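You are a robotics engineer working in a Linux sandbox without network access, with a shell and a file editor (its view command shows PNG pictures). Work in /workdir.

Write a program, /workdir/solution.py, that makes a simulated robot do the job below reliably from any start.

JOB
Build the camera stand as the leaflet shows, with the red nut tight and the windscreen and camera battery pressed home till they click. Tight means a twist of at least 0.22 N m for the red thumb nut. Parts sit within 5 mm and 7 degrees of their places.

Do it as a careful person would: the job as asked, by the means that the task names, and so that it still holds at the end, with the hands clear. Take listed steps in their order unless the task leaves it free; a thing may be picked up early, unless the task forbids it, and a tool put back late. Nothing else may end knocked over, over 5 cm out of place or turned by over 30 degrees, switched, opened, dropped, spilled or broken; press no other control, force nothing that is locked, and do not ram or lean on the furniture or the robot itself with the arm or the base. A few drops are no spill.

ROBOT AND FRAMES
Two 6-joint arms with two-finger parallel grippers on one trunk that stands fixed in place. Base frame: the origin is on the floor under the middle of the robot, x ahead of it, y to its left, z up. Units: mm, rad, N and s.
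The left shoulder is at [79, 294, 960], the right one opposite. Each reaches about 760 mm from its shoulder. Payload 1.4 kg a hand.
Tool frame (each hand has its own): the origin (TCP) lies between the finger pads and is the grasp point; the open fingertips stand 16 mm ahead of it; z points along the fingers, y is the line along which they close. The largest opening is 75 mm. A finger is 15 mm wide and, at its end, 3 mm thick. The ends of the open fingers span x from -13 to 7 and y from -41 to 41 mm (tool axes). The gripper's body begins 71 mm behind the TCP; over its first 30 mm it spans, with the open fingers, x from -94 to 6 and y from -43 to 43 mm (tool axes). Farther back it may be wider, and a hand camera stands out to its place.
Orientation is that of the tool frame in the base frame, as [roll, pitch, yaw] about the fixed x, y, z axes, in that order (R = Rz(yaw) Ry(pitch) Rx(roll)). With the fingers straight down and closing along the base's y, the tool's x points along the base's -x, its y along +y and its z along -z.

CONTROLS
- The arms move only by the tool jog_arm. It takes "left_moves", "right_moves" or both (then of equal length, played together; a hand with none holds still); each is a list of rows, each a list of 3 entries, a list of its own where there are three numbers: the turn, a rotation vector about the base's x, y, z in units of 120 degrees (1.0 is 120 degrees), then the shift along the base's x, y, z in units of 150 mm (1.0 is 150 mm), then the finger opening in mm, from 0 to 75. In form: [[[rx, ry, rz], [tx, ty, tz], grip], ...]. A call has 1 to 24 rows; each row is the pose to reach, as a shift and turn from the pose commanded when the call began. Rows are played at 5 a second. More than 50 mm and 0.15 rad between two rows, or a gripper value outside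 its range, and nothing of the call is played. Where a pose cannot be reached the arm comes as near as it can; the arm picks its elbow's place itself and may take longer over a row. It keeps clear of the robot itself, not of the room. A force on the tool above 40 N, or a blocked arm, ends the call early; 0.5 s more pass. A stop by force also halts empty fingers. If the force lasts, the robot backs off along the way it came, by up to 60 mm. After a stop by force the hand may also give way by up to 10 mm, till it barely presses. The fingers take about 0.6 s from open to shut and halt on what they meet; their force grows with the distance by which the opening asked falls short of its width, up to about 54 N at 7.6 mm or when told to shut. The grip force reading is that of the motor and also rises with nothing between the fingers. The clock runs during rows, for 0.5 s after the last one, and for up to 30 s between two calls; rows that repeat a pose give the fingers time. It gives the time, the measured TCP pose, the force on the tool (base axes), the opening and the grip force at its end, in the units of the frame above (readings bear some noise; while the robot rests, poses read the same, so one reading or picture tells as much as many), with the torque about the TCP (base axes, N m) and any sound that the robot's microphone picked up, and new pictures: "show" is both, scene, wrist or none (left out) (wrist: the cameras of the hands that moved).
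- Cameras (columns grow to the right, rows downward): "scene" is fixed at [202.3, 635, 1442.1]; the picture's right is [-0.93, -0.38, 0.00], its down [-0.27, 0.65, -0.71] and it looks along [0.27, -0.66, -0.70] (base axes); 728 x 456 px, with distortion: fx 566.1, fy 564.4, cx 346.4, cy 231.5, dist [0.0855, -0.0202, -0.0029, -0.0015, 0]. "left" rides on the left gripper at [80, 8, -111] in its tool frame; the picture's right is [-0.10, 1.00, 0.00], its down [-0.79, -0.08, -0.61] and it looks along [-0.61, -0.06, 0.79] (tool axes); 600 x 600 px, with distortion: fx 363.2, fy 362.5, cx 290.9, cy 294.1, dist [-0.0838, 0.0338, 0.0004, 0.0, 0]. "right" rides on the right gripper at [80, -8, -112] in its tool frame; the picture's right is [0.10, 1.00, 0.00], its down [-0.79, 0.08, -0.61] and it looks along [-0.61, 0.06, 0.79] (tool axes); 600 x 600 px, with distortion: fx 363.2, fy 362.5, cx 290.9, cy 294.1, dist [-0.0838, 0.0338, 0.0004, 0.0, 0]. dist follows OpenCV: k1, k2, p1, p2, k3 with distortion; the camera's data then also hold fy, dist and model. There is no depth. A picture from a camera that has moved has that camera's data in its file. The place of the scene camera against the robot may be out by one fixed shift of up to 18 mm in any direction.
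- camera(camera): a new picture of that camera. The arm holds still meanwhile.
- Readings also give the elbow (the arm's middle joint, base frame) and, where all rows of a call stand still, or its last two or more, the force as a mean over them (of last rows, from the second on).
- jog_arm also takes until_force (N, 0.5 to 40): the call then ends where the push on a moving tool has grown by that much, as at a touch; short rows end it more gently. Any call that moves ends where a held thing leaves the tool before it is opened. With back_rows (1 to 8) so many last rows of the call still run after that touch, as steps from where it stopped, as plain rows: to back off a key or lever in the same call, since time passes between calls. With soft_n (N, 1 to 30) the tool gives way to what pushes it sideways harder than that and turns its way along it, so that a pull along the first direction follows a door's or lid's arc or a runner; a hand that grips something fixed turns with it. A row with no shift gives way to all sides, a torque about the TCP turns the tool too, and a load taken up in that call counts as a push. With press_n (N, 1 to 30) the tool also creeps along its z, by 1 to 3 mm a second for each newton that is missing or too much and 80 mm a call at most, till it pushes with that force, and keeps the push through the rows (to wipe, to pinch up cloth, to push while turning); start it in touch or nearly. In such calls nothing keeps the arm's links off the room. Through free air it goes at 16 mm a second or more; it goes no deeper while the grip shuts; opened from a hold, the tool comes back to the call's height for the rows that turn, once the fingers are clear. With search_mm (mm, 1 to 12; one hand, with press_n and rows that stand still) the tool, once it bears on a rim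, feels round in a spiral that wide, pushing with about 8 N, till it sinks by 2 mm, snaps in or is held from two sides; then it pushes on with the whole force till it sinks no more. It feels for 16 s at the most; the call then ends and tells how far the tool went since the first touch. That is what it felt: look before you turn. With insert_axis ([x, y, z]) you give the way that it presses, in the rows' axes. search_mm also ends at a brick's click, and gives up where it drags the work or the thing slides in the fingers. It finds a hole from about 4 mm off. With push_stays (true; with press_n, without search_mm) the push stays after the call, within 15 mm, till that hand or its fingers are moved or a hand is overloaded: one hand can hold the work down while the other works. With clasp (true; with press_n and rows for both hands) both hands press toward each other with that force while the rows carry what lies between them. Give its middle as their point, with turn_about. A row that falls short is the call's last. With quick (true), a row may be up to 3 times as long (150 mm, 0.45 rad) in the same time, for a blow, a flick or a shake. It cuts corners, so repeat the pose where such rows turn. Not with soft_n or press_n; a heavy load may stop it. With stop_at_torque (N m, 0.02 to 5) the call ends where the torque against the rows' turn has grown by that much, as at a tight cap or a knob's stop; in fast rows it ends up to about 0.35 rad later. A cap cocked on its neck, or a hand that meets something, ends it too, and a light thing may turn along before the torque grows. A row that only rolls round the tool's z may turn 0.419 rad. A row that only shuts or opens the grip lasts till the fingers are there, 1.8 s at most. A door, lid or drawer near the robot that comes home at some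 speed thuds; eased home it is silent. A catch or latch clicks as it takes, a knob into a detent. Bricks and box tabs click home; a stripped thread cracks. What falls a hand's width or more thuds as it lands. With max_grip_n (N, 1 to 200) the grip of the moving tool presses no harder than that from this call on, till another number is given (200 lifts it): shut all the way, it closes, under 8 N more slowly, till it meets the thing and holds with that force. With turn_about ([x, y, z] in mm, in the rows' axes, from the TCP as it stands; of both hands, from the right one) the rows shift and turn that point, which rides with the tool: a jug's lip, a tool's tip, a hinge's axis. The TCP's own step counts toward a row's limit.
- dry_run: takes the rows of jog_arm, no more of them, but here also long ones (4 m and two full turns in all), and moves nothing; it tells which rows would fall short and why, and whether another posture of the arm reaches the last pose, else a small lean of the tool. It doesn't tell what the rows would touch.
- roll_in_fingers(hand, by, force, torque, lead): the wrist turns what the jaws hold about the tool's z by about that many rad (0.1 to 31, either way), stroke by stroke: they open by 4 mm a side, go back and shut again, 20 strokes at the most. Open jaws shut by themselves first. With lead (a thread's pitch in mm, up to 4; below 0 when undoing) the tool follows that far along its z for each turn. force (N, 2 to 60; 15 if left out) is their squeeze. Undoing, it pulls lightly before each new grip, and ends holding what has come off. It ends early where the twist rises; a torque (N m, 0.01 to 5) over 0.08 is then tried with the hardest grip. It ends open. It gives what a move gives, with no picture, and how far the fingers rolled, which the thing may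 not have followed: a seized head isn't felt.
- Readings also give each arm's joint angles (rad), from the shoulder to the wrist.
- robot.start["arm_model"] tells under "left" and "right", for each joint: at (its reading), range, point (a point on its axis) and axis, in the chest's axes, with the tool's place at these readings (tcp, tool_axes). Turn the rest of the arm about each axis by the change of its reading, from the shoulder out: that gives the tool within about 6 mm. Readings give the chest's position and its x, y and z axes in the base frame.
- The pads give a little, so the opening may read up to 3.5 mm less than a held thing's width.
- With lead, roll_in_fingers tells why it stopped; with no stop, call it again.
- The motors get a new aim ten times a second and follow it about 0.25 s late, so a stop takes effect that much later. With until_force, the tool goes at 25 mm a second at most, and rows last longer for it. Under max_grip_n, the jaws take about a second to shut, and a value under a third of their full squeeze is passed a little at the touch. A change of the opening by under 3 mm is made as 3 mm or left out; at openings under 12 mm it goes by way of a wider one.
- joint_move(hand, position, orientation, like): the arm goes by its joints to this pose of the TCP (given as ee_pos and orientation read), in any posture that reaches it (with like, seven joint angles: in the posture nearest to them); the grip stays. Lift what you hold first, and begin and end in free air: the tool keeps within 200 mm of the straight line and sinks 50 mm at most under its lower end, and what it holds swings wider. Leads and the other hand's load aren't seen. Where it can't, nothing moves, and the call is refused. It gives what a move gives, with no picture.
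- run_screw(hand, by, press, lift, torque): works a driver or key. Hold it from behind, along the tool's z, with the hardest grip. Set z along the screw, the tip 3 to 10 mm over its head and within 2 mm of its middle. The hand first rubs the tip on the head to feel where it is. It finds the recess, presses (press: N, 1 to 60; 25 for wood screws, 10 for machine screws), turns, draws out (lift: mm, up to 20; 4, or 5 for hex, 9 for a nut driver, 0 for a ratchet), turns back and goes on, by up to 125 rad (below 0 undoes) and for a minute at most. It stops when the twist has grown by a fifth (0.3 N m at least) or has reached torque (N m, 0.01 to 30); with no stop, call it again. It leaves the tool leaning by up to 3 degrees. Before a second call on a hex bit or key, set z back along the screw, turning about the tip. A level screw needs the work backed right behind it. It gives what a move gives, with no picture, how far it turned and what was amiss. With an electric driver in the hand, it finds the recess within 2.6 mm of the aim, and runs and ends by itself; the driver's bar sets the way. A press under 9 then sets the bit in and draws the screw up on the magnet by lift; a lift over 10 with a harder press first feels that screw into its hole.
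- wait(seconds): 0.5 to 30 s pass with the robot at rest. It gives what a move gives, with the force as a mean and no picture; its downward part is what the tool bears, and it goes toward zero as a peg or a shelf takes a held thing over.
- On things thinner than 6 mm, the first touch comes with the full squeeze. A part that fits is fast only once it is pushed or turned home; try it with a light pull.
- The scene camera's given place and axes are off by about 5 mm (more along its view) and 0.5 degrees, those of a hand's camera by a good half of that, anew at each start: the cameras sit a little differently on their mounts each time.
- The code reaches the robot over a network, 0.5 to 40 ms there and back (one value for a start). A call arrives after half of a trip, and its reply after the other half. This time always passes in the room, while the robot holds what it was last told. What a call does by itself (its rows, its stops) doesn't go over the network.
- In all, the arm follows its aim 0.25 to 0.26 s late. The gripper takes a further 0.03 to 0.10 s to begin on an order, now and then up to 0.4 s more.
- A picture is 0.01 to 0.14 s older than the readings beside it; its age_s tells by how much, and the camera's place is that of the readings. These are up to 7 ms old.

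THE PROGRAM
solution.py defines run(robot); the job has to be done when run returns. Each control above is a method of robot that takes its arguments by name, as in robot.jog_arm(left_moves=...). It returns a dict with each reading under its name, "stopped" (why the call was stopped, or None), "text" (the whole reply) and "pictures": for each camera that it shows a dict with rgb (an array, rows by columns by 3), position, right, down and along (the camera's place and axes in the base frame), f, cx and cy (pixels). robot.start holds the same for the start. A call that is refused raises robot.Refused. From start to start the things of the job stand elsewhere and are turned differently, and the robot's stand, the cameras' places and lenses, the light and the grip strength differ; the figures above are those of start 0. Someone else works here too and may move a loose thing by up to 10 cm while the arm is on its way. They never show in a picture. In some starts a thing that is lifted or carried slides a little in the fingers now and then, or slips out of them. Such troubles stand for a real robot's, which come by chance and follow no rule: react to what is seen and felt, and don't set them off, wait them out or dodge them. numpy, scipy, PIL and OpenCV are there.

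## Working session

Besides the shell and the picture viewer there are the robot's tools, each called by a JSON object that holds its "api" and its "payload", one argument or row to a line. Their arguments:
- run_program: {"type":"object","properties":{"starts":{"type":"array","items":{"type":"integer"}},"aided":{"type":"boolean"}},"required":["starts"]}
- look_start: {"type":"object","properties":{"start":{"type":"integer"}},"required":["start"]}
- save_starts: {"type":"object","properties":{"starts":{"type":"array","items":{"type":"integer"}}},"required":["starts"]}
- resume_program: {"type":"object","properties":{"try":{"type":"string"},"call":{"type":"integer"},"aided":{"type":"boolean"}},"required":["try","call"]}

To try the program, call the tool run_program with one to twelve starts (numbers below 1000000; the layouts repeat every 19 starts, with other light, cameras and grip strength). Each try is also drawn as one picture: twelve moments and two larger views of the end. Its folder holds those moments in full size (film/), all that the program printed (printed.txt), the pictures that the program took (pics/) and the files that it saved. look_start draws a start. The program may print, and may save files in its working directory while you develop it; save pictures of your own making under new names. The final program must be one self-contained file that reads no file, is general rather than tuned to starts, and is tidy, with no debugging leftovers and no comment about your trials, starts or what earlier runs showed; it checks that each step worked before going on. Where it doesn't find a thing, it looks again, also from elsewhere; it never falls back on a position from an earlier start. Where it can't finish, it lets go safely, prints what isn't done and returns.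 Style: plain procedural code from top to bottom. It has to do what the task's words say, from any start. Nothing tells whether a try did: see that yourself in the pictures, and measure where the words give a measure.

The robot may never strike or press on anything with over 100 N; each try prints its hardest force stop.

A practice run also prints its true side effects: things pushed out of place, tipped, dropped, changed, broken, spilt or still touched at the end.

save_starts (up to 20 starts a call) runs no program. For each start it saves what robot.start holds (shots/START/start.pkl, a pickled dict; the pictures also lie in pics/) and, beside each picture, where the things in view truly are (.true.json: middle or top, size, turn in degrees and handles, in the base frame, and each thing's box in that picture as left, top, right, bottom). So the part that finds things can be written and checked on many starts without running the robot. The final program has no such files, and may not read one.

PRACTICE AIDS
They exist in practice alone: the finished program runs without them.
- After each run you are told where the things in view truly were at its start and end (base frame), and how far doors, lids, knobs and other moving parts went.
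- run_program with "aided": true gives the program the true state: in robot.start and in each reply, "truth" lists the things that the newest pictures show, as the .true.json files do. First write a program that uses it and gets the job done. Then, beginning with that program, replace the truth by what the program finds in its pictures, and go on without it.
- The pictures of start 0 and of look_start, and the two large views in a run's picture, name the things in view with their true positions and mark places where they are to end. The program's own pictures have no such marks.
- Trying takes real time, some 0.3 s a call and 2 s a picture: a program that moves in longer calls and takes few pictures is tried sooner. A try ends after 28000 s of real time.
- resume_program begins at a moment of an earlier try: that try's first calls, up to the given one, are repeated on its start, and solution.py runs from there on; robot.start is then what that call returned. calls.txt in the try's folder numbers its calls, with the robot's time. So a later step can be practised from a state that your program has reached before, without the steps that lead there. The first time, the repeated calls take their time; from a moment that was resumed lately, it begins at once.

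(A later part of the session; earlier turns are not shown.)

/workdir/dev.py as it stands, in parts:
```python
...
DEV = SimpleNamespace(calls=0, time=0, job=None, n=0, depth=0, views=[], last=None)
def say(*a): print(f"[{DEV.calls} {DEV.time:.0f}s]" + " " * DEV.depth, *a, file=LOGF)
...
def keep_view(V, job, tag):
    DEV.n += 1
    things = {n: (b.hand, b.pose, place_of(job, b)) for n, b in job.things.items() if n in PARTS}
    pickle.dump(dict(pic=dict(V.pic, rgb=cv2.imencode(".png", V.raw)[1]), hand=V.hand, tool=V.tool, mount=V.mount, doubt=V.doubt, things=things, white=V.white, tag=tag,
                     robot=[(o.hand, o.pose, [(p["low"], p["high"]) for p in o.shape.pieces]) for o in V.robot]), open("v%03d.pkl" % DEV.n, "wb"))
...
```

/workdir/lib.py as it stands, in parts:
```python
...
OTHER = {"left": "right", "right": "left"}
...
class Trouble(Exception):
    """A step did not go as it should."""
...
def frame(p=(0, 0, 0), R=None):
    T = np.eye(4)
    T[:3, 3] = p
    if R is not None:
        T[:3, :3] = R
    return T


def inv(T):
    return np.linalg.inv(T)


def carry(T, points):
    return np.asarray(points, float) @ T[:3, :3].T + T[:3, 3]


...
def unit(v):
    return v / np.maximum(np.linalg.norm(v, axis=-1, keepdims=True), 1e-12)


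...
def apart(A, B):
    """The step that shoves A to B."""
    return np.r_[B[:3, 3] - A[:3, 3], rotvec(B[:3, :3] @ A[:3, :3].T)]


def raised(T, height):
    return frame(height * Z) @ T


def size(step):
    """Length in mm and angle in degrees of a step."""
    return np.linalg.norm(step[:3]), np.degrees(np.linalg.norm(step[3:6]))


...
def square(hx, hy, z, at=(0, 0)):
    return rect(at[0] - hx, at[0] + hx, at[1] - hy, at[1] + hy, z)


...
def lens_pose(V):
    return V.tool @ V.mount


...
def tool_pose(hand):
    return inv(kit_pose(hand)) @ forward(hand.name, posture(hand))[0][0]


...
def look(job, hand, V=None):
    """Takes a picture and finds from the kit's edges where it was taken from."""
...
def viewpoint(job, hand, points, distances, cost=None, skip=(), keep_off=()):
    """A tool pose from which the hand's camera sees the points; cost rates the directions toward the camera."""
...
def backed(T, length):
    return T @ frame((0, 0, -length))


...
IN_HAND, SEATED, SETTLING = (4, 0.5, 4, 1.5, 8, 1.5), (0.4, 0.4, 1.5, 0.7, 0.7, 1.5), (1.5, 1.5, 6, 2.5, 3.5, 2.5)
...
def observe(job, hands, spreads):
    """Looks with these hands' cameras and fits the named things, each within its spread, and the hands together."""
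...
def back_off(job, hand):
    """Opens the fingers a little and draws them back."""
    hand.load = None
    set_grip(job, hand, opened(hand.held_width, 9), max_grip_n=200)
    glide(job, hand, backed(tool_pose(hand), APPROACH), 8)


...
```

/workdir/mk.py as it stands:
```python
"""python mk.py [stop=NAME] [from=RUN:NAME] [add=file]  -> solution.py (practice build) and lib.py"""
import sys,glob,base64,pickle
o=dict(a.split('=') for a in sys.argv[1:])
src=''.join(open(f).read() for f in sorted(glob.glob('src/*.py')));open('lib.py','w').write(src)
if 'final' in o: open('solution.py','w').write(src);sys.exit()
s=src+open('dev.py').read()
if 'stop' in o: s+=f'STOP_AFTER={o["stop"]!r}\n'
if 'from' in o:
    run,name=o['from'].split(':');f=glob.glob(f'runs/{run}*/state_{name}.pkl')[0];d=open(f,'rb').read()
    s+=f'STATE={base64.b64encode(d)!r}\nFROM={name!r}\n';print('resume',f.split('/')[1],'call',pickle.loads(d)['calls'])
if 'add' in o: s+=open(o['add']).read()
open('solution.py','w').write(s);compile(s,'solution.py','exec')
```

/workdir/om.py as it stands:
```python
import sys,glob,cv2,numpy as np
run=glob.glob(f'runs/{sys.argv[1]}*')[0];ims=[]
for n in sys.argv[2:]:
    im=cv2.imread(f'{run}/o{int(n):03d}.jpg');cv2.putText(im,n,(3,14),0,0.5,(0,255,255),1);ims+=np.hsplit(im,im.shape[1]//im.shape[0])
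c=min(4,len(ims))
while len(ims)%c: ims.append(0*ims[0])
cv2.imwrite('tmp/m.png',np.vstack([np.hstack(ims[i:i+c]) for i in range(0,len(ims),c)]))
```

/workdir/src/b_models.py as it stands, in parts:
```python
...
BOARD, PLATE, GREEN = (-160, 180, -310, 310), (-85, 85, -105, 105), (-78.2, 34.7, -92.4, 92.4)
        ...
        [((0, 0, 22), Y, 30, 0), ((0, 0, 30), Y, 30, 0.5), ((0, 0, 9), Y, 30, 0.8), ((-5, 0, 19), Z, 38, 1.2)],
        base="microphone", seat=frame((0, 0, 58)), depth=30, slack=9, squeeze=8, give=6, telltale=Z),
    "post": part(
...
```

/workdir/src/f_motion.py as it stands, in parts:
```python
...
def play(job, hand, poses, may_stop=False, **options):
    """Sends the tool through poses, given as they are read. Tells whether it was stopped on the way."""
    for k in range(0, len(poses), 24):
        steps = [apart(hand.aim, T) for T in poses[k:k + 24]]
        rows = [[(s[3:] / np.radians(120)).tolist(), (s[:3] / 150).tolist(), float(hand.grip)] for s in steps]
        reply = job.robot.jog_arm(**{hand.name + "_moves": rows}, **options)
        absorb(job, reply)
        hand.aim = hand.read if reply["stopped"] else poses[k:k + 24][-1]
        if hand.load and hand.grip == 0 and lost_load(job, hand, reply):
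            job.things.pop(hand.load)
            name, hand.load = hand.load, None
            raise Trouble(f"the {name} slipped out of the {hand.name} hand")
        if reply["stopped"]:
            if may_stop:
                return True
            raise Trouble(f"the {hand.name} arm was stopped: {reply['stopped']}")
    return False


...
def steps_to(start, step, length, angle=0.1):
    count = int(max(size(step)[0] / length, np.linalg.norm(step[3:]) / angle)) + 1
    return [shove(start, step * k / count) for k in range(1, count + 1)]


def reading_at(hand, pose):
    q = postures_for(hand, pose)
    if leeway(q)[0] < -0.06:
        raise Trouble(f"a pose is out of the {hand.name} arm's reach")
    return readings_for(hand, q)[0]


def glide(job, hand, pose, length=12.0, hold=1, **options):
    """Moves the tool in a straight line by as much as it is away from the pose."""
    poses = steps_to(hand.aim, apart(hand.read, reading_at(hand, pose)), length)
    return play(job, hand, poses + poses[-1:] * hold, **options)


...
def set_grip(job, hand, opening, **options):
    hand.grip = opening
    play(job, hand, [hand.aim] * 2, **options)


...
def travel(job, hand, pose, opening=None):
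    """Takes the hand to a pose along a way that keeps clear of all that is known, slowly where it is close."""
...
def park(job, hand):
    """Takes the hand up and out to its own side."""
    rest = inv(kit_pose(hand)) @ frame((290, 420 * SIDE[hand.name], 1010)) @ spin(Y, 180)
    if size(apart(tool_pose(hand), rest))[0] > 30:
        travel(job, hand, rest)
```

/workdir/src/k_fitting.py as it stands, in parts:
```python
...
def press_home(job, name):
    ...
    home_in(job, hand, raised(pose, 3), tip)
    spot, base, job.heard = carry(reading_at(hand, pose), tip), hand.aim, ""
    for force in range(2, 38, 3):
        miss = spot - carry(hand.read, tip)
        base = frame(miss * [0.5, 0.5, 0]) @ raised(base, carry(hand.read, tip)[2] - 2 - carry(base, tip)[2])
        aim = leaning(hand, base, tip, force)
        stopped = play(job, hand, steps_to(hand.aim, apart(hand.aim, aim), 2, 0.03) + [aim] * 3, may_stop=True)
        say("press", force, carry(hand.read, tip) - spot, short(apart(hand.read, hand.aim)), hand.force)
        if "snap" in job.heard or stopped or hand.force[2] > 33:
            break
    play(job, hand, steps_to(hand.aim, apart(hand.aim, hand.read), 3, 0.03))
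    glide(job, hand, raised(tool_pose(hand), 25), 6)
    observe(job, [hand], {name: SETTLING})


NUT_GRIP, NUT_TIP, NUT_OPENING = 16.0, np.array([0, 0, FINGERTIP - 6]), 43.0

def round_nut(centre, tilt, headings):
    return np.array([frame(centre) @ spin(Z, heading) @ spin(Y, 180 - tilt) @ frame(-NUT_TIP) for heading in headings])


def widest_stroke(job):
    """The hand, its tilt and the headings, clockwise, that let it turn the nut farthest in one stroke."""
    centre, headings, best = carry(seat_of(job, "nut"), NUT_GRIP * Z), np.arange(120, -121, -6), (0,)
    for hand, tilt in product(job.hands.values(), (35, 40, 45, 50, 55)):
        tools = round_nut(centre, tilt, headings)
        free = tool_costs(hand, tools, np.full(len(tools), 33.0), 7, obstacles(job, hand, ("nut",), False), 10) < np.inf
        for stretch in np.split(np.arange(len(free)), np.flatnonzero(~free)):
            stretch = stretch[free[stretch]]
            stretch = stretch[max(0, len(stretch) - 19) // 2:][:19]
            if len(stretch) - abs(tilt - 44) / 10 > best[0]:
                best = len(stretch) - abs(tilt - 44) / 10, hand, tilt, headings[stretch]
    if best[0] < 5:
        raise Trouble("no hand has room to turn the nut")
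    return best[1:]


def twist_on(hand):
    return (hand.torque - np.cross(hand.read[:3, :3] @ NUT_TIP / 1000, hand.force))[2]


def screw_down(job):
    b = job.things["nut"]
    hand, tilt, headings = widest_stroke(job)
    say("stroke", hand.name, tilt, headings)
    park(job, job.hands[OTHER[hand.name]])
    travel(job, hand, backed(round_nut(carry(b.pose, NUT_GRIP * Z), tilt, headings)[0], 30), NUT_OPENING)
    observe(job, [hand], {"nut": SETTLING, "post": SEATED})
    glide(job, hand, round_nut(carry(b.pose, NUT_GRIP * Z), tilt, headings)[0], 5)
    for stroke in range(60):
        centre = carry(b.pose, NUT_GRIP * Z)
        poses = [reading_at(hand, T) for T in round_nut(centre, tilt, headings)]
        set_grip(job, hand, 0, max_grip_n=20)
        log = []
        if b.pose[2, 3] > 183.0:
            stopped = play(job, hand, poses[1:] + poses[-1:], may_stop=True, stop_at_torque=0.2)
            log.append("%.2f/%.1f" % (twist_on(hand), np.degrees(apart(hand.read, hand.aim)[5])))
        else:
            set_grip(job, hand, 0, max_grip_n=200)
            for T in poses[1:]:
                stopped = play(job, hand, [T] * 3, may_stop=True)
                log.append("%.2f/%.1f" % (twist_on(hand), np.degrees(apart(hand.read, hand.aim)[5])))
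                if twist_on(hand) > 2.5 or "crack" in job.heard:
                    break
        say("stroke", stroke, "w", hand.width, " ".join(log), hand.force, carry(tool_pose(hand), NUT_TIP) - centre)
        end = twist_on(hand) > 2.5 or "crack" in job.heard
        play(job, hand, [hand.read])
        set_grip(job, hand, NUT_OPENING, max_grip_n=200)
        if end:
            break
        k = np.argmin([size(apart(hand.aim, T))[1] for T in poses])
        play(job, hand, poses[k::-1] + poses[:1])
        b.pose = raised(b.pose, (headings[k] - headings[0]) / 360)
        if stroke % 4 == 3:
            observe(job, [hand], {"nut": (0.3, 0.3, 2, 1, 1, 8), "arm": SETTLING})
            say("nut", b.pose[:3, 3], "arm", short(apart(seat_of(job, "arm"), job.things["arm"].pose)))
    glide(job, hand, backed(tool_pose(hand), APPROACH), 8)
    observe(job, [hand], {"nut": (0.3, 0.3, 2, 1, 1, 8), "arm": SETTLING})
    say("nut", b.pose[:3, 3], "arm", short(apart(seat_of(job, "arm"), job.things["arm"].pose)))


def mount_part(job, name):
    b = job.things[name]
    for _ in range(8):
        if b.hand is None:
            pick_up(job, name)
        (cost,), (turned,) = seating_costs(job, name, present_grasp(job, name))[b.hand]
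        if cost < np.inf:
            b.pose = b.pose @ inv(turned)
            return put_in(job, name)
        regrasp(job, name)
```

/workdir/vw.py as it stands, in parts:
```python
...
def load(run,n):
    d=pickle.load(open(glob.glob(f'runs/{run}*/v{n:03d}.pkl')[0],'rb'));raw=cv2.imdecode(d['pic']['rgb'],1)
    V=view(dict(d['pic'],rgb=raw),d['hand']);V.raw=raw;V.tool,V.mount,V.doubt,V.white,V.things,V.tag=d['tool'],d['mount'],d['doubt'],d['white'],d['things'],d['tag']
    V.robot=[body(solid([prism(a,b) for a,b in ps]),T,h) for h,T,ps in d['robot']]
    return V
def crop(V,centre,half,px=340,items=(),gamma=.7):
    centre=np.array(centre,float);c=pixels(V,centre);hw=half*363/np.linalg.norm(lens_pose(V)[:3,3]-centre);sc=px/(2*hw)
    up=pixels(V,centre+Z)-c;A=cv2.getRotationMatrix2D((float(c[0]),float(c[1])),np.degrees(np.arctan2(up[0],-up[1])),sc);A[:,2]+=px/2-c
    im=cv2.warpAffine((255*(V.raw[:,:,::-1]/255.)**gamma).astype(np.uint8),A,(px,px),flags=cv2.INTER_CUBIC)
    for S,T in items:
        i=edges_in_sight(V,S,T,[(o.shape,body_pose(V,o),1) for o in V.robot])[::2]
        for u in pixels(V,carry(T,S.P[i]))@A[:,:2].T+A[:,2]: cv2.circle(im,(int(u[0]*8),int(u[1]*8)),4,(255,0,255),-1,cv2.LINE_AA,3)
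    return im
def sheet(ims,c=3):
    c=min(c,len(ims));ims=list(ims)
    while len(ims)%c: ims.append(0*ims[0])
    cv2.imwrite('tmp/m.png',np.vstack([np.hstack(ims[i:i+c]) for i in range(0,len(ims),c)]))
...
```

```bash
cd /workdir && cut -c1-260 runs/022*/log.txt | grep -v " o... .*kit\|home_in\|let_go\|misfit\|make_sure"
```

```text
[231 0s] STATE nut 231
[233 411s] take nut right w32.3 p[-127.9  -62.    18.7] tilt47 az61 grasp [ 0.   5.4 20.4] [ 0.  -0.7 -0.7]
[240 422s] put_in nut p[ 59.6  -1.4 200.7] tilt48 az17
[250 442s] sink [5.2] reached 6.1 (1.9 0.7 6.1|0.3 -0.5 0.1) slack (-0.4 -0.1 -1.5|-0.3 0.3 0.0) F [1.2 0.1 2.2]
[256 445s] stroke right 50 [ 84  78  72  66  60  54  48  42  36  30  24  18  12   6   0  -6 -12 -18 -24]
[262 464s] stroke 0 w 33.2 0.11/-0.5 [-6.3 -7.  -3.4] [0.4 0.8 0.3]
[267 476s] stroke 1 w 33.0 0.16/-0.4 [-5.4 -6.1 -1.7] [1.3 0.1 1.6]
[272 490s] stroke 2 w 33.0 0.13/-0.7 [-6.3 -6.8 -3.4] [ 0.8  2.5 -2.7]
[277 502s] stroke 3 w 32.6 0.09/-0.4 [-0.5 -3.2  0.3] [1.9 0.3 1.8]
[281 509s] nut [ 59.8   0.1 187.5] arm (0.6 -1.3 0.8|0.2 -3.2 0.3)
[283 514s] stroke 4 w 32.6 0.16/-0.6 [-5.3 -6.9 -3.3] [ 0.2  1.2 -1.4]
[288 528s] stroke 5 w 32.5 0.15/-0.7 [-5.8 -6.1 -2.6] [0.8 0.1 1. ]
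[293 541s] stroke 6 w 32.3 0.15/-0.6 [-6.  -7.3 -4.4] [-0.7  1.8 -2.2]
[298 554s] stroke 7 w 32.0 0.12/-0.5 [-5.9 -7.2 -0.5] [0.3 0.6 0.5]
[302 560s] nut [ 59.7   0.  186.1] arm (0.3 -1.5 0.6|0.4 -3.4 0.4)
[304 567s] stroke 8 w 32.0 0.13/-0.5 [-5.3 -6.7 -3.6] [1.2 0.2 0. ]
[309 579s] stroke 9 w 32.0 0.12/-0.9 [-5.9 -6.8 -4.1] [-0.1  2.2 -2.7]
[314 592s] stroke 10 w 32.1 0.10/-0.8 [-4.5 -4.4 -4.9] [-0.6  2.3 -3.4]
[319 604s] stroke 11 w 32.1 0.14/-0.8 [-6.6 -6.9 -2.9] [ 0.5  1.7 -2.2]
[323 610s] nut [ 59.3  -0.  185. ] arm (-0.1 -1.5 0.7|0.3 -3.6 0.9)
[325 617s] stroke 12 w 32.0 0.14/-0.4 [-5.8 -5.9 -1.9] [1.7 0.2 0.9]
[330 629s] stroke 13 w 32.1 0.03/-0.4 [5.6 3.8 0.7] [ 1.5  2.2 -0.8]
[335 642s] stroke 14 w 32.1 0.15/-0.8 [-5.7 -6.8 -2.8] [ 0.7  1.4 -1.3]
[340 656s] stroke 15 w 32.1 0.02/-0.3 [4.8 3.2 2.8] [ 0.6  2.4 -0.3]
[344 662s] nut [ 59.2  -0.1 183.9] arm (-0.2 -1.7 0.8|0.3 -3.6 0.9)
[346 670s] stroke 16 w 32.1 0.11/-0.6 [-4.6 -6.3 -4.7] [ 0.9  1.9 -1.4]
[351 684s] stroke 17 w 32.1 0.15/-0.4 [-5.8 -6.1 -2.3] [1.7 1.6 0.2]
[356 696s] stroke 18 w 32.1 0.14/-0.9 [-5.6 -6.9 -4.8] [-0.4  1.6 -2.9]
[379 725s] stroke 19 w 31.8 0.14/-0.4 0.14/-0.7 0.15/-0.4 0.11/-0.6 0.11/-0.6 0.14/-0.8 0.09/-0.8 0.09/-0.6 0.11/-0.6 0.11/-0.4 0.12/-0.7 0.08/-0.4 0.15/-0.6 0.15/-0.6 0.11/-0.6 0.13/-0.5 0.14/-0.4 0.13/-0.5 [-1.  -2.7 -0.9] [ 1.9  0.6 -0.4]
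[383 731s] nut [ 60.2  -0.2 182.7] arm (0.8 -1.6 0.1|0.3 0.4 -0.1)
[403 754s] stroke 20 w 32.6 0.18/-0.7 0.13/-0.8 0.20/-1.1 0.16/-1.0 0.26/-1.3 0.30/-1.7 0.38/-1.7 0.48/-1.8 0.57/-2.2 0.69/-2.7 0.68/-2.8 0.80/-2.8 0.90/-2.9 1.04/-3.3 1.02/-3.2 0.82/-2.8 0.59/-1.9 0.48/-1.6 [-5.  -7.6 -2.4] [2.2 0.  0.9]
[426 783s] stroke 21 w 32.8 0.28/-0.9 0.81/-2.2 0.94/-3.1 1.10/-3.9 0.88/-3.3 0.71/-2.9 0.59/-2.5 0.40/-1.7 0.44/-2.1 0.86/-3.5 1.02/-3.7 0.73/-3.1 0.66/-2.6 0.49/-2.0 0.37/-1.5 0.87/-2.9 0.94/-2.7 0.86/-2.2 [-4.8 -8.4 -2.3] [ 1.1  0.8 -0.7]
[449 812s] stroke 22 w 32.6 0.47/-1.9 0.46/-1.7 0.38/-1.2 0.67/-2.5 0.98/-3.6 0.81/-3.2 0.67/-2.7 0.47/-2.3 0.32/-1.4 0.60/-2.6 0.91/-3.8 0.75/-3.3 0.69/-2.9 0.58/-2.3 0.30/-1.1 0.68/-2.2 0.92/-3.0 0.77/-2.1 [-4.3 -8.5 -2. ] [ 2.1  0.2 -0.6]
[472 842s] stroke 23 w 30.1 0.54/-1.8 0.55/-2.2 0.43/-1.8 0.42/-1.8 0.93/-3.2 0.93/-3.8 0.92/-3.7 0.55/-2.6 0.27/-0.9 0.43/-1.6 0.69/-2.2 0.77/-2.7 0.86/-2.6 0.55/-1.7 0.41/-0.6 0.54/-0.6 0.70/-0.8 0.69/-0.9 [ -0.4 -11.9  -5.5] [  6.3 -10.    0.2]
[476 848s] nut [ 58.7  -0.3 179.9] arm (-4.6 -9.0 -1.5|1.9 1.7 -2.1)
[487 861s]    > jog_arm right {} F [-1.0, -1.7, -1.3] T [0.05, -0.12, 0.09] w 0.0 39.6 | ['stopped in row 3 (right hand): the held thing left the tool; the commanded pose is now the measured one']
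[496 871s] stroke 24 w 0.0 0.61/-2.0 0.81/-3.0 0.92/-3.7 0.44/-2.0 0.80/-3.1 0.88/-3.5 0.28/-0.3 0.43/-1.0 0.10/0.0 0.11/0.4 0.08/0.4 0.12/0.5 0.09/0.5 0.09/0.8 0.07/0.6 0.12/0.9 0.11/0.7 0.05/0.9 [-2.9 -5.9  1.2] [11.5  0.1 11.2]
[512 894s]    > jog_arm right {} F [0.0, -1.1, -0.7] T [0.02, -0.07, -0.04] w 0.0 37.4 | ['stopped in row 3 (right hand): the held thing left the tool; the commanded pose is now the measured one']
[519 902s] stroke 25 w 0.0 0.74/-2.6 0.60/-2.3 0.39/-1.8 0.38/-1.5 0.56/-2.3 0.51/-1.9 0.95/-3.7 1.05/-3.9 0.57/-1.4 0.54/-1.1 -0.02/0.0 0.10/0.5 0.09/0.5 0.08/0.5 0.07/0.7 0.08/0.9 0.09/0.5 0.09/0.9 [-0.3 -4.   2.8] [ 9.6  1.  10.1]
[534 924s]    > jog_arm right {} F [1.2, -0.4, 0.0] T [-0.01, -0.12, -0.03] w 0.0 39.5 | ['stopped in row 3 (right hand): the held thing left the tool; the commanded pose is now the measured one']
[542 932s] stroke 26 w 0.0 0.57/-2.2 0.68/-2.8 0.61/-2.5 0.58/-2.5 0.50/-2.1 0.69/-2.3 0.87/-3.2 0.37/-0.7 0.30/-0.7 -0.02/0.0 0.07/0.5 0.07/0.4 0.14/0.5 0.09/0.7 0.07/0.4 0.06/0.7 0.05/0.8 0.10/0.9 [-2.5 -6.5  1.9] [ 9.4  0.4 10. ]
[558 955s]    > jog_arm right {} F [0.7, -0.1, -0.1] T [-0.02, -0.1, -0.04] w 0.0 39.2 | ['stopped in row 3 (right hand): the held thing left the tool; the commanded pose is now the measured one']
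[565 962s] stroke 27 w 0.0 0.54/-2.2 0.67/-2.9 0.62/-2.8 0.58/-2.9 0.48/-2.2 0.58/-2.8 0.73/-2.9 0.89/-3.3 0.45/-0.8 0.47/-0.9 -0.02/0.0 0.07/0.5 0.10/0.3 0.08/0.7 0.06/0.6 0.09/0.4 0.10/0.7 0.08/0.7 [-1.9 -5.8  2. ] [ 9.   0.3 10.2]
[569 969s] nut [ 58.7  -0.3 178.7] arm (-9.2 -14.1 0.2|0.5 0.1 -5.4)
[582 986s]    > jog_arm right {} F [0.5, 0.4, -0.4] T [0.01, -0.14, -0.02] w 0.0 37.3 | ['stopped in row 3 (right hand): the held thing left the tool; the commanded pose is now the measured one']
[589 993s] stroke 28 w 0.0 0.40/-2.3 0.75/-3.2 0.66/-2.9 0.63/-3.0 0.44/-2.2 0.59/-2.4 0.83/-3.0 0.86/-3.1 0.42/-1.0 0.52/-1.0 0.00/0.0 0.09/0.5 0.09/0.2 0.09/0.6 0.08/0.4 0.07/0.6 0.12/1.1 0.09/0.8 [ 0.3 -4.1  3.1] [ 9.1  0.4 10.3]
[605 1016s]    > jog_arm right {} F [0.6, -0.2, 0.9] T [0.0, -0.09, -0.02] w 0.0 34.8 | ['stopped in row 3 (right hand): the held thing left the tool; the commanded pose is now the measured one']
[612 1024s] stroke 29 w 0.0 0.51/-2.0 0.73/-2.9 0.75/-3.1 0.76/-2.8 0.51/-2.6 0.68/-2.5 0.77/-2.8 0.88/-3.3 0.35/-0.7 0.43/-1.2 0.00/0.0 0.07/0.6 0.09/0.6 0.10/0.6 0.04/0.7 0.10/0.8 0.12/0.6 0.08/0.8 [-2.1 -6.6  1.6] [ 9.1  0.2 10.1]
[628 1046s]    > jog_arm right {} F [-0.7, -0.5, -1.1] T [0.05, -0.13, -0.03] w 0.0 39.3 | ['stopped in row 3 (right hand): the held thing left the tool; the commanded pose is now the measured one']
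[635 1054s] stroke 30 w 0.0 0.56/-2.4 0.70/-2.9 0.68/-3.0 0.61/-2.7 0.49/-2.2 0.57/-2.2 0.77/-2.6 0.88/-2.9 0.34/-0.2 0.44/-0.6 -0.01/0.0 0.06/0.3 0.09/0.4 0.07/0.5 0.08/0.6 0.08/0.9 0.04/0.9 0.08/0.9 [-1.9 -5.3  2.5] [ 8.8 -0.9  9.3]
[652 1077s]    > jog_arm right {} F [1.3, -0.4, 0.2] T [0.02, -0.06, -0.02] w 0.0 39.3 | ['stopped in row 3 (right hand): the held thing left the tool; the commanded pose is now the measured one']
[658 1084s] stroke 31 w 0.0 0.62/-2.4 0.56/-2.9 0.77/-3.0 0.89/-3.2 0.68/-3.0 0.50/-1.9 0.73/-2.4 0.73/-2.2 0.82/-2.4 0.40/-0.3 0.45/-0.6 0.01/0.0 0.09/0.2 0.09/0.2 0.06/0.5 0.11/0.5 0.13/-0.6 0.09/-0.7 [-1.8 -2.3  0.5] [-3.   1.5 -0.4]
[662 1091s] nut [ 58.7  -0.3 177.5] arm (-13.6 -18.8 0.5|0.5 -0.1 -8.0)
[671 1102s]    > jog_arm right {} F [1.2, -0.5, 0.4] T [0.01, -0.05, -0.02] w 0.0 38.7 | ['stopped in row 3 (right hand): the held thing left the tool; the commanded pose is now the measured one']
[682 1115s] stroke 32 w 0.0 0.40/-2.3 0.51/-2.7 0.66/-3.1 0.72/-3.2 0.42/-1.8 0.53/-2.2 0.00/0.0 0.08/0.0 0.10/0.1 0.07/0.1 0.08/0.1 0.06/0.2 0.06/0.4 0.09/0.3 0.04/0.1 0.04/-0.3 0.10/-0.5 0.14/-0.5 [-5.6 -6.1 -1.6] [-1.3  0.1 -0.4]
[693 1131s]    > jog_arm right {} F [0.5, -0.1, -0.3] T [-0.03, -0.01, 0.03] w 0.0 35.7 | ['stopped in row 3 (right hand): the held thing left the tool; the commanded pose is now the measured one']
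[705 1144s] stroke 33 w 0.0 0.42/-1.9 0.60/-2.4 0.69/-3.4 0.24/-1.4 0.41/-2.0 0.06/0.0 0.08/-0.5 0.08/0.2 0.05/0.4 0.05/0.3 0.06/0.4 0.08/0.5 0.09/0.7 0.11/0.8 0.07/0.2 0.07/-0.2 0.08/-0.0 0.14/-0.2 [-6.  -6.3 -1.4] [-1.7  0.8  0.5]
[716 1160s]    > jog_arm right {} F [2.3, 1.2, 1.5] T [-0.04, -0.06, 0.07] w 0.0 34.9 | ['stopped in row 3 (right hand): the held thing left the tool; the commanded pose is now the measured one']
[728 1173s] stroke 34 w 0.0 0.40/-1.8 0.71/-2.7 0.70/-2.8 0.21/-1.0 0.41/-1.3 0.10/0.0 0.09/-0.6 0.04/-0.5 0.10/-0.4 0.10/0.0 0.02/0.1 0.10/0.3 0.06/0.5 0.10/0.8 0.10/-0.3 0.12/-0.2 0.05/-0.2 0.07/-0.4 [-5.3 -5.8 -1.4] [0.3 0.1 0.3]
[738 1189s]    > jog_arm right {} F [1.0, -0.2, 0.9] T [0.01, -0.03, 0.01] w 0.0 35.0 | ['stopped in row 2 (right hand): the held thing left the tool; the commanded pose is now the measured one']
[751 1203s] stroke 35 w 0.0 0.67/-2.5 0.75/-3.5 0.08/-0.8 0.32/-1.4 0.02/0.0 0.10/-0.4 0.07/-0.3 0.09/-0.0 0.06/0.1 0.08/0.6 0.11/0.4 0.05/0.4 0.08/0.4 0.10/0.2 0.10/-0.0 0.08/-0.1 0.10/-0.4 0.07/-0.2 [-6.2 -6.3 -1.9] [-0.6  0.  -0.2]
[755 1210s] nut [ 58.7  -0.3 176.3] arm (-13.6 -22.0 0.1|1.2 0.9 -8.2)
[764 1221s]    > jog_arm right {} F [0.6, -0.8, 0.6] T [0.05, -0.07, 0.05] w 0.0 37.3 | ['stopped in row 3 (right hand): the held thing left the tool; the commanded pose is now the measured one']
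[775 1234s] stroke 36 w 0.0 0.29/-1.3 0.53/-2.3 0.51/-2.4 0.89/-3.1 0.39/-1.3 0.53/-1.9 0.07/0.0 0.15/0.1 0.10/0.0 0.06/0.1 0.07/0.4 0.04/0.3 0.08/0.7 0.08/1.0 0.05/0.7 -0.00/0.1 0.04/-0.5 0.09/-0.3 [-6.4 -6.7 -2. ] [-3.   0.2 -0.7]
[785 1250s]    > jog_arm right {} F [-0.7, 0.8, 1.5] T [-0.04, 0.1, 0.04] w 0.0 39.6 | ['stopped in row 3 (right hand): the held thing left the tool; the commanded pose is now the measured one']
[785 1250s] run:2020 run:1907 <lambda>:2016 mount_part:2001 mount_part:1874 g:1935 put_in:1763 screw_down:1845 play:1947 play:801 g:1922 call:67 _answer:53 Refused('row 1 steps farther than a row can; nothing moved')
[785 1250s] STATE end 785
[785 1250s] END real 552 s
```

```bash
cd /workdir
python - <<'E'
p='src/k_fitting.py';s=open(p).read()
old=s[s.index('def screw_down('):s.index('def mount_part(')]
new='''def screw_down(job):
    """Turns the nut stroke by stroke, at last in small steps, till it takes well over the twist that is asked."""
    b, spread = job.things["nut"], (0.5, 0.5, 2, 1, 1, 8)
    hand, tilt, headings = widest_stroke(job)
    park(job, job.hands[OTHER[hand.name]])
    travel(job, hand, backed(round_nut(carry(b.pose, NUT_GRIP * Z), tilt, headings)[0], 30), NUT_OPENING)
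    observe(job, [hand], {"nut": spread, "post": SEATED})
    glide(job, hand, round_nut(carry(b.pose, NUT_GRIP * Z), tilt, headings)[0], 5)
    idle, near, twist = [0.15], False, 0
    for stroke in range(int(3600 / np.ptp(headings))):
        poses = [reading_at(hand, T) for T in round_nut(carry(b.pose, NUT_GRIP * Z), tilt, headings)]
        hand.grip = 0
        if near:
            set_grip(job, hand, 0, max_grip_n=200)
            for pose in poses[1:]:
                play(job, hand, [pose] * 3)
                twist = twist_on(hand) - np.median(idle)
                say("  twist %.2f" % twist)
                if twist > TIGHT:
                    break
        else:
            near = play(job, hand, [hand.aim, *poses[1:], poses[-1]], may_stop=True, max_grip_n=25, stop_at_torque=0.15)
            idle.append(twist_on(hand))
            near = near or idle[-1] > np.median(idle) + 0.12
        say("stroke", stroke, hand.width, "%.2f" % idle[-1], near, carry(tool_pose(hand), NUT_TIP) - carry(b.pose, NUT_GRIP * Z))
        held = 28 < hand.width < 36
        if near:
            play(job, hand, [hand.read])
        if twist > TIGHT or not held:
            break
        hand.grip, k = NUT_OPENING, np.argmin([size(apart(hand.read, T))[1] for T in poses])
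        play(job, hand, [hand.aim, *poses[k::-1], poses[0]], max_grip_n=200)
        b.pose = raised(b.pose, NUT_PITCH * (headings[k] - headings[0]) / 360)
        if stroke % 5 == 4:
            observe(job, [hand], {"nut": spread, "post": SEATED, "arm": SETTLING})
    hand.held_width = 34
    back_off(job, hand)
    observe(job, [hand], {"nut": spread, "post": SEATED, "arm": SETTLING})
    if not (held and twist > TIGHT):
        raise Trouble("the nut does not come tight")


'''
s=s.replace(old,new).replace('"snap" in job.heard or','"snap" in job.heard or "click" in job.heard or').replace("NUT_GRIP, NUT_TIP,","TIGHT, NUT_PITCH = 0.38, 1.0\nNUT_GRIP, NUT_TIP,")
s=s.replace("np.arange(120, -121, -6)","np.arange(120, -121, -6)");open(p,'w').write(s)
p='src/f_motion.py';s=open(p).read()
s=s.replace('''    for k in range(0, len(poses), 24):
        steps''','''    poses = [T for a, b in zip([hand.aim, *poses], poses) for T in steps_to(a, apart(a, b), 45, 0.14)]
    for k in range(0, len(poses), 24):
        steps''');open(p,'w').write(s)
p='src/b_models.py';s=open(p).read()
s=s.replace("seat=frame((0, 0, 58)), depth=30, slack=9","seat=frame((0, 0, 65)), depth=23, slack=2");open(p,'w').write(s)
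E
python mk.py from=021:nut
```

```text
resume 021_start5 call 231
```

{"api": "resume_program", "payload": {
  "try": "021_start5",
  "call": 231
}}

```text
start 5: the program ran to its end; ended at 837 s after 159 calls; force stops 0; side effects: none; picture: runs/023_start5/film.png
truly, at the start (base frame, mm): silver post middle [603.0, 125.0, 839.0], turned -90.0 degrees; blue camera arm middle [553.0, 254.0, 755.0], turned 141.0 degrees; black camera middle [441.0, -211.0, 775.0], turned -26.0 degrees; small lamp middle [603.0, -230.0, 797.0], turned -90.0 degrees; white diffuser middle [528.0, -305.0, 770.0], turned -90.0 degrees; silver microphone middle [618.0, -320.0, 789.0], turned -90.0 degrees; red thumb nut middle [373.0, -107.0, 756.0], turned -105.0 degrees; yellow camera battery middle [464.0, -341.0, 751.0], turned 153.0 degrees; orange windscreen middle [354.0, -227.0, 759.0], turned -57.0 degrees; stand plate middle [498.0, -50.0, 767.0], turned -90.0 degrees; grey kit board middle [508.0, -50.0, 755.0], turned -90.0 degrees
truly, at the end (base frame, mm): silver post middle [559.0, -49.0, 847.0], turned -90.0 degrees; blue camera arm middle [513.0, -48.0, 923.0], turned -90.0 degrees; black camera middle [477.0, -47.0, 934.0], turned -90.0 degrees; small lamp middle [559.0, 26.0, 805.0], turned -90.0 degrees; white diffuser middle [553.0, 26.0, 845.0], turned -90.0 degrees; silver microphone middle [560.0, -126.0, 797.0], turned -104.0 degrees; red thumb nut middle [557.0, -47.0, 939.0], turned -179.0 degrees; yellow camera battery middle [478.0, -49.0, 973.0], turned 90.0 degrees; orange windscreen middle [560.0, -126.0, 836.0], turned -180.0 degrees; stand plate middle [498.0, -50.0, 767.0], turned -90.0 degrees; grey kit board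 middle [508.0, -50.0, 755.0], turned -90.0 degrees; stand leaflet middle [799.0, -47.0, 873.0], turned -92.0 degrees
```

```bash
cd /workdir && cut -c1-230 runs/023*/log.txt | grep -v " o... .*kit\|home_in\|let_go\|make_sure\|stroke.*False"
```

```text
[231 0s] STATE nut 231
[233 412s] take nut right w32.3 p[-127.9  -62.    18.7] tilt47 az61 grasp [ 0.   5.4 20.4] [ 0.  -0.7 -0.7]
[240 422s] put_in nut p[ 52.6  -3.9 202.7] tilt51 az18
[244 432s] misfit 18.2 (4.2 2.7 -19.3|-1.4 1.3 -0.0) F [0.8 0.1 0.8]
[249 440s] misfit 18.2 (-0.0 -0.4 -1.9|0.0 0.5 -0.0) F [ 0.  -0.3  1.6]
[250 442s] sink [5.2] reached 6.0 (1.2 1.1 6.0|0.2 -1.0 0.1) slack (-0.0 -1.0 -1.8|-0.3 0.4 0.0) F [5.  3.1 3.5]
[252 442s] misfit 0 (0.5 -0.2 -6.1|-0.3 -0.1 -0.0) F [5.  3.1 3.5]
[305 690s]    > jog_arm right {'max_grip_n': 25, 'stop_at_torque': 0.15} F [-6.5, -2.0, -3.8] T [0.1, -0.14, -0.01] w 32.0 25.0 | ['stopped in row 6 (right hand): the torque grew by the amount asked; the commanded pose is now the 
[305 690s] stroke 20 32.0 -0.04 True [1.2 1.8 0.3]
[309 695s]   twist 0.09
[310 696s]   twist 0.16
[311 697s]   twist 0.23
[312 698s]   twist 0.34
[313 699s]   twist 0.39
[313 699s] stroke 21 33.0 -0.04 True [1.  3.4 1.4]
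[317 703s] DONE nut offset 1.9 mm 0.9 deg
[317 703s] STATE camera 317
[317 703s] take camera right w40.0 p[ -58.7 -166.3   45.9] tilt43 az67 grasp [-5.4  0.  45.4] [ 0.7  0.  -0.7]
[325 716s] put_in camera p[-25.9   1.9 203.3] tilt46 az-2
[330 727s] misfit 27 (4.3 -2.0 -12.4|-0.2 -0.8 -0.9) F [ 2.9  3.  -0.2]
[335 735s] misfit 27 (-0.5 -0.6 -2.2|-0.4 0.2 -0.6) F [-1.8  0.3  1.2]
[338 741s] sink [14.   6.2 -1.5] reached -0.3 (-0.4 0.2 -0.3|0.2 -0.4 0.4) slack (2.0 0.7 -1.9|0.1 -0.5 -0.5) F [-2.8 -1.6  2.3]
[340 741s] misfit 0 (-0.2 -0.3 -0.3|0.4 0.1 0.1) F [-2.8 -1.6  2.3]
[344 744s] DONE camera offset 0.8 mm 1.0 deg
[344 744s] STATE battery 344
[346 752s] take battery right w25.0 p[ -29.5 -283.1   22.7] tilt3 az58 grasp [-16.7   0.   27. ] [1. 0. 0.]
[353 764s] put_in battery p[-39.2   1.  220.8] tilt89 az-1
[358 776s] misfit 28 (0.9 1.0 -18.2|0.8 0.0 0.3) F [-0.9 -0.4  1. ]
[363 784s] misfit 28 (0.0 0.4 2.0|-0.0 -0.6 -1.2) F [0.7 1.6 0.3]
[365 788s] shake 2 slack (-0.8 -1.5 -6.8|-0.9 1.3 0.0) F [-0.2 -0.5  4.5]
[366 793s] shake 3.5 slack (-0.5 -1.5 -6.6|-1.2 1.3 -0.2) F [-1.  -0.7  1.4]
[367 798s] sink [15.   7.5] reached 16.1 (0.9 1.0 16.1|2.2 -0.9 1.4) slack (-1.2 -1.5 -7.1|-1.7 1.4 -0.2) F [-2.7 -4.   1.5]
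[369 798s] misfit 0 (-0.3 -0.9 -16.4|-2.9 1.8 -1.3) F [-2.7 -4.   1.5]
[373 802s] press_home right p[-21.5  -5.8 260.7] tilt30 az70 2.4349410409162275
[378 816s] press 2 [-1.  -0.9  0.4] (-0.9 -0.9 -1.5|-0.5 0.0 0.0) [-5.1 -2.2 -2.2]
[379 818s] press 5 [-2.2 -1.3 -1.9] (-2.6 -3.1 -5.7|-1.3 0.8 -0.2) [-2.2 -1.1  4.7]
[380 820s] press 8 [-2.6 -0.6 -3.3] (-4.5 -6.1 -10.1|-2.4 1.7 -0.2) [ 1.6  0.3 13.3]
[381 821s] press 11 [-2.9 -0.5 -4.7] (-6.5 -8.9 -13.5|-3.3 2.1 -0.4) [-4.9 -2.5 13.5]
[382 823s] press 14 [-3.1 -1.  -5.7] (-8.4 -11.2 -17.1|-4.3 3.1 -0.5) [-0.8 -0.7 19.1]
[383 825s] press 17 [-3.5 -1.3 -6.7] (-10.2 -13.7 -20.3|-4.9 3.5 -0.5) [-4.2 -2.1 19.5]
[384 826s] press 20 [-5.1 -1.9 -9.4] (-10.6 -15.6 -21.6|-5.5 3.8 -0.7) [-4.8 -2.6 22.1]
[385 828s] press 23 [ -5.2  -2.1 -14.4] (-11.8 -17.8 -22.4|-6.0 4.0 -0.7) [-5.7 -2.9 23.1]
[386 830s] press 26 [ -5.6  -2.1 -16.2] (-12.7 -19.9 -28.5|-7.0 4.6 -0.6) [-2.5 -1.4 32.3]
[387 832s] press 29 [ -6.8  -1.2 -17.6] (-12.7 -23.0 -31.6|-7.9 4.8 -0.8) [-8.2 -4.3 34.5]
[390 837s] DONE battery offset 20.8 mm 11.1 deg
[390 837s] END real 245 s
```

```bash
cd /workdir && grep " o... " runs/023*/log.txt | tail -7 | cut -c1-220; python om.py 023 $(ls runs/023*/o*.jpg | tail -6 | sed 's/.*o\([0-9]*\).jpg/\1/')
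```

```text
[353 764s] o104 r kit0.71 (-0.3 1.1 -0.6|0.0 0.1 0.1) battery 0.92/89 (-0.1 -0.1 0.2|-0.3 -0.2 -0.1)
[358 776s] o106 r kit0.00 (-0.9 0.1 0.0|-0.0 0.0 0.0) l kit0.90 (0.9 1.1 0.2|-0.1 0.0 0.2) battery 0.92/178 (-0.9 0.0 2.3|-0.1 1.6 -0.1) camera 0.82/482 (-0.3 -0.2 -0.2|0.0 0.4 -0.1)
[363 784s] o108 r kit0.00 (-0.3 0.3 -0.0|0.0 -0.0 0.0) l kit0.89 (0.4 0.9 0.1|-0.0 0.0 0.1) battery 0.98/124 (-0.4 0.0 0.6|-0.2 -0.1 -0.1) camera 0.89/446 (-0.3 -0.2 0.0|-0.1 0.3 -0.2)
[369 798s] o110 r kit0.00 (0.3 -1.2 0.3|-0.0 -0.0 -0.2) l kit0.91 (-0.6 -0.3 -0.1|-0.0 0.1 -0.1) battery 0.96/79 (0.2 0.1 -0.1|0.1 -0.3 -0.1) camera 0.89/439 (0.3 0.3 0.1|0.0 -0.1 0.1)
[373 802s] o112 r kit0.00 (0.0 0.0 -0.4|-0.1 0.0 0.0) l kit0.89 (-0.2 -0.2 0.2|-0.0 -0.0 -0.0) battery 0.93/152 (-0.3 0.7 -0.0|1.7 0.6 -0.3)
[376 811s] o113 r kit0.83 (0.1 -0.2 0.6|-0.0 -0.1 0.1) battery 0.99/102 (-0.6 -1.6 1.2|-0.8 0.4 -0.2)
[390 837s] o114 r kit0.88 (1.0 -1.8 0.5|-0.1 -0.1 -0.2) battery 0.98/96 (-0.1 -0.1 0.3|0.3 -0.1 -0.1)
```

View /workdir/tmp/m.png

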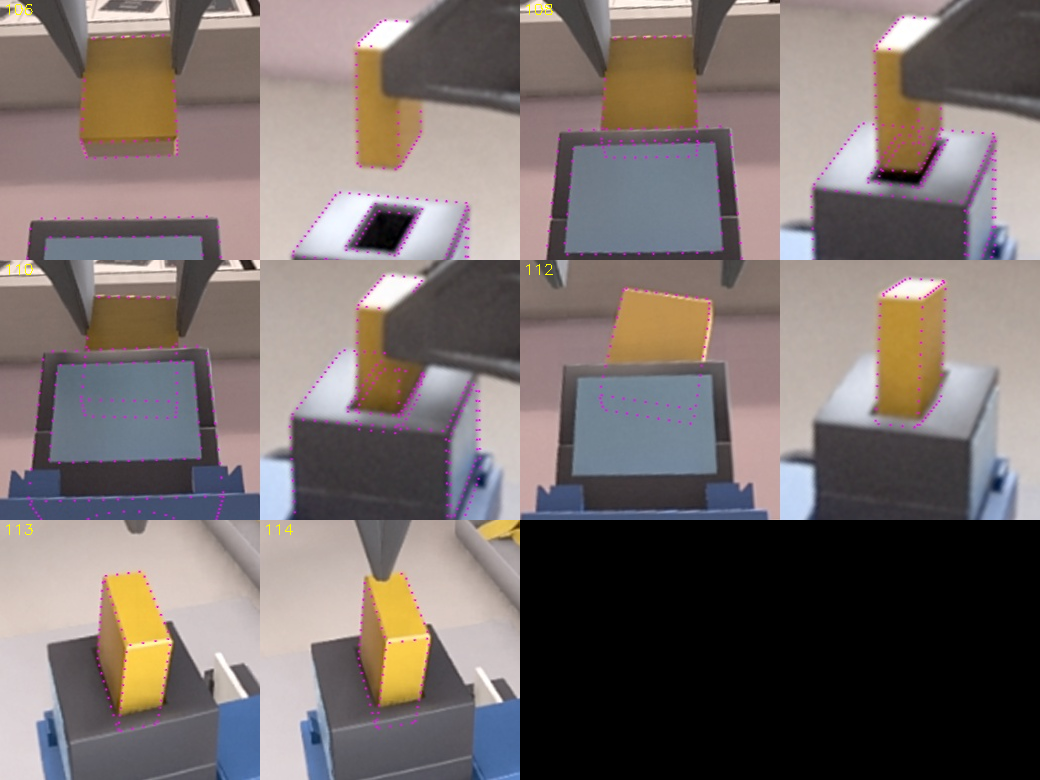

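```bash
cd /workdir && python - <<'E'
from vw import *
ims=[]
def thing(V,n): return V.things[n][2]
for n in (103,104,105,113):
    V=load('023',n);ims.append(crop(V,carry(thing(V,'battery'),(0,0,16)),26,300,gamma=1.0))
for n in (106,):
    V=load('023',n);ims.append(crop(V,carry(thing(V,'camera'),(0,0,58)),22,300,gamma=.35))
import os
for run,n in (('023',92),('023',91),('016',41),('016',40)):
    try:
        V=load(run,n);print(run,n,V.tag);ims.append(crop(V,carry(thing(V,'camera'),(0,0,55)),26,300,gamma=.4))
    except Exception as e: print(e)
sheet(ims,4)
E
```

```text
023 92 ['nut', 'post', 'arm']
023 91 ['nut', 'post', 'arm']
016 41 ['windscreen']
016 40 ['windscreen']
```

View /workdir/tmp/m.png

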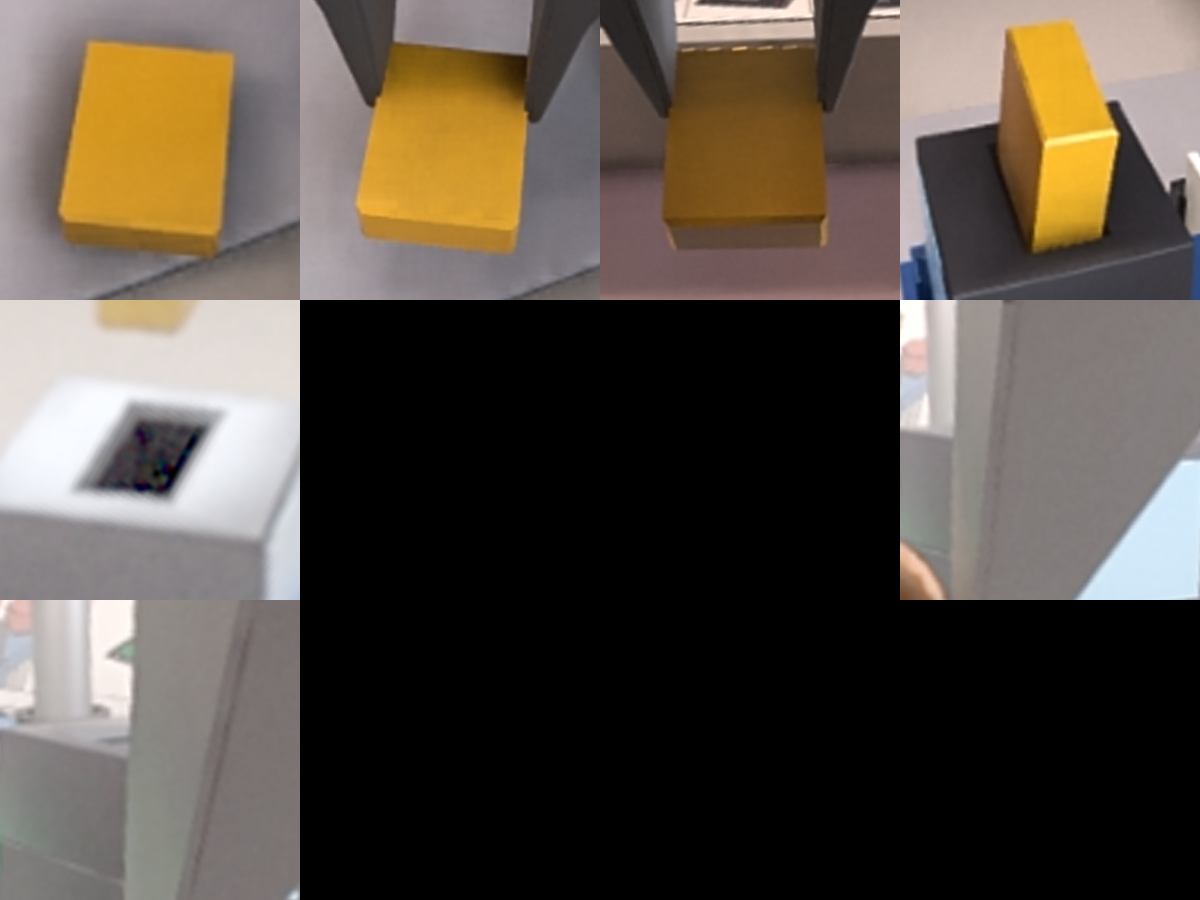

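```bash
cd /workdir && python - <<'E'
from vw import *
ims=[]
c=[]
for f in sorted(glob.glob('runs/0[12]*/v*.pkl')):
    d=pickle.load(open(f,'rb'))
    if 'camera' not in d['things']: continue
    T=d['things']['camera'][2];L=d['tool']@d['mount'];p=carry(T,(0,0,58));v=L[:3,3]-p;q=carry(inv(L),p)
    if q[2]>50 and abs(q[0]/q[2])<.7 and abs(q[1]/q[2])<.7: c.append((unit(v)@T[:3,2],np.linalg.norm(v),f))
c=[x for x in c if x[1]<260];c.sort(reverse=True)
for x in c[:8]:
    V=load(x[2][5:8],int(x[2][-7:-4]));print(x);ims.append(crop(V,carry(V.things['camera'][2],(0,0,55)),24,240,gamma=.45))
sheet(ims,4)
E
ls runs/004*/ | head -40 | tr '\n' ' '
```

```text
(np.float64(0.6457166449548931), np.float64(180.6181511920177), 'runs/023_start5/v113.pkl')
(np.float64(0.6180210765840624), np.float64(178.24021718255497), 'runs/023_start5/v114.pkl')
(np.float64(0.21928904793942608), np.float64(180.85928482098913), 'runs/023_start5/v093.pkl')
(np.float64(0.20825433609384877), np.float64(182.25149342039674), 'runs/018_start5/v089.pkl')
(np.float64(0.20415638629996055), np.float64(259.09567295624345), 'runs/023_start5/v096.pkl')
(np.float64(0.19679971862790258), np.float64(179.20490856356435), 'runs/018_start5/v097.pkl')
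(np.float64(0.1844472705149027), np.float64(173.45548275933976), 'runs/023_start5/v101.pkl')
(np.float64(0.17273144831480058), np.float64(239.6900995722269), 'runs/011_start5/v046.pkl')
calls.txt film film.png log.pkl my_003_left.png my_005_left.png my_007_left.png my_009_left.png my_011_left.png my_013_left.png my_015_left.png my_017_left.png my_019_left.png my_021_left.png my_023_left.png my_025_left.png my_027_left.png my_029_left.png my_031_left.png my_033_left.png my_035_left.png my_037_left.png my_039_left.png my_041_left.png my_043_left.png my_045_left.png my_048_right.png my_050_right.png my_052_right.png my_054_right.png my_056_right.png my_058_right.png my_060_right.png my_062_right.png my_064_right.png my_066_right.png my_068_right.png my_070_right.png my_072_right.png my_074_right.png 
```

View /workdir/tmp/m.png

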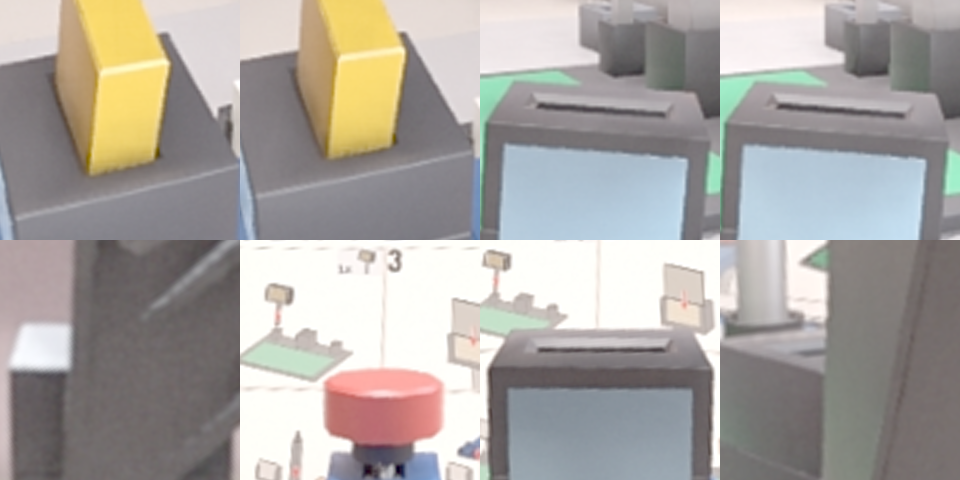

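```bash
cd /workdir && cat > x2.py <<'E'
def mount_part(job, name):
    hand = job.hands["right"]; park(job, job.hands["left"])
    def shot(points, dist, cost, skip=()):
        travel(job, hand, viewpoint(job, hand, points, dist, cost, skip)); V = look(job, hand); keep_view(V, job, "x"); say("shot", DEV.n, lens_pose(V)[:3, 3], points.mean(0))
    cam, bat = job.things["camera"].pose, job.things["battery"].pose
    shot(carry(cam, square(5, 10, 58)), (130, 150, 170, 200), lambda b: 30 * (1 - b[:, 2]), ("camera",))
    for s in (1, -1):
        shot(carry(bat, square(5, 10, 16.5 + 16.5 * s)), (130, 150, 170), lambda b: 5 * (1 - s * b @ bat[:3, 2]), ("battery",))
    for y, z in ((60, 40), (-30, 40), (-150, 60)):
        shot(square(3, 30, z, (200 + z * .7, y)), (170, 200, 230), lambda b: 5 * (1 - b @ unit(np.array([-1, 0, .7]))))
    raise SystemExit
E
python mk.py from=023:battery add=x2.py
```

```text
resume 023_start5 call 344
```

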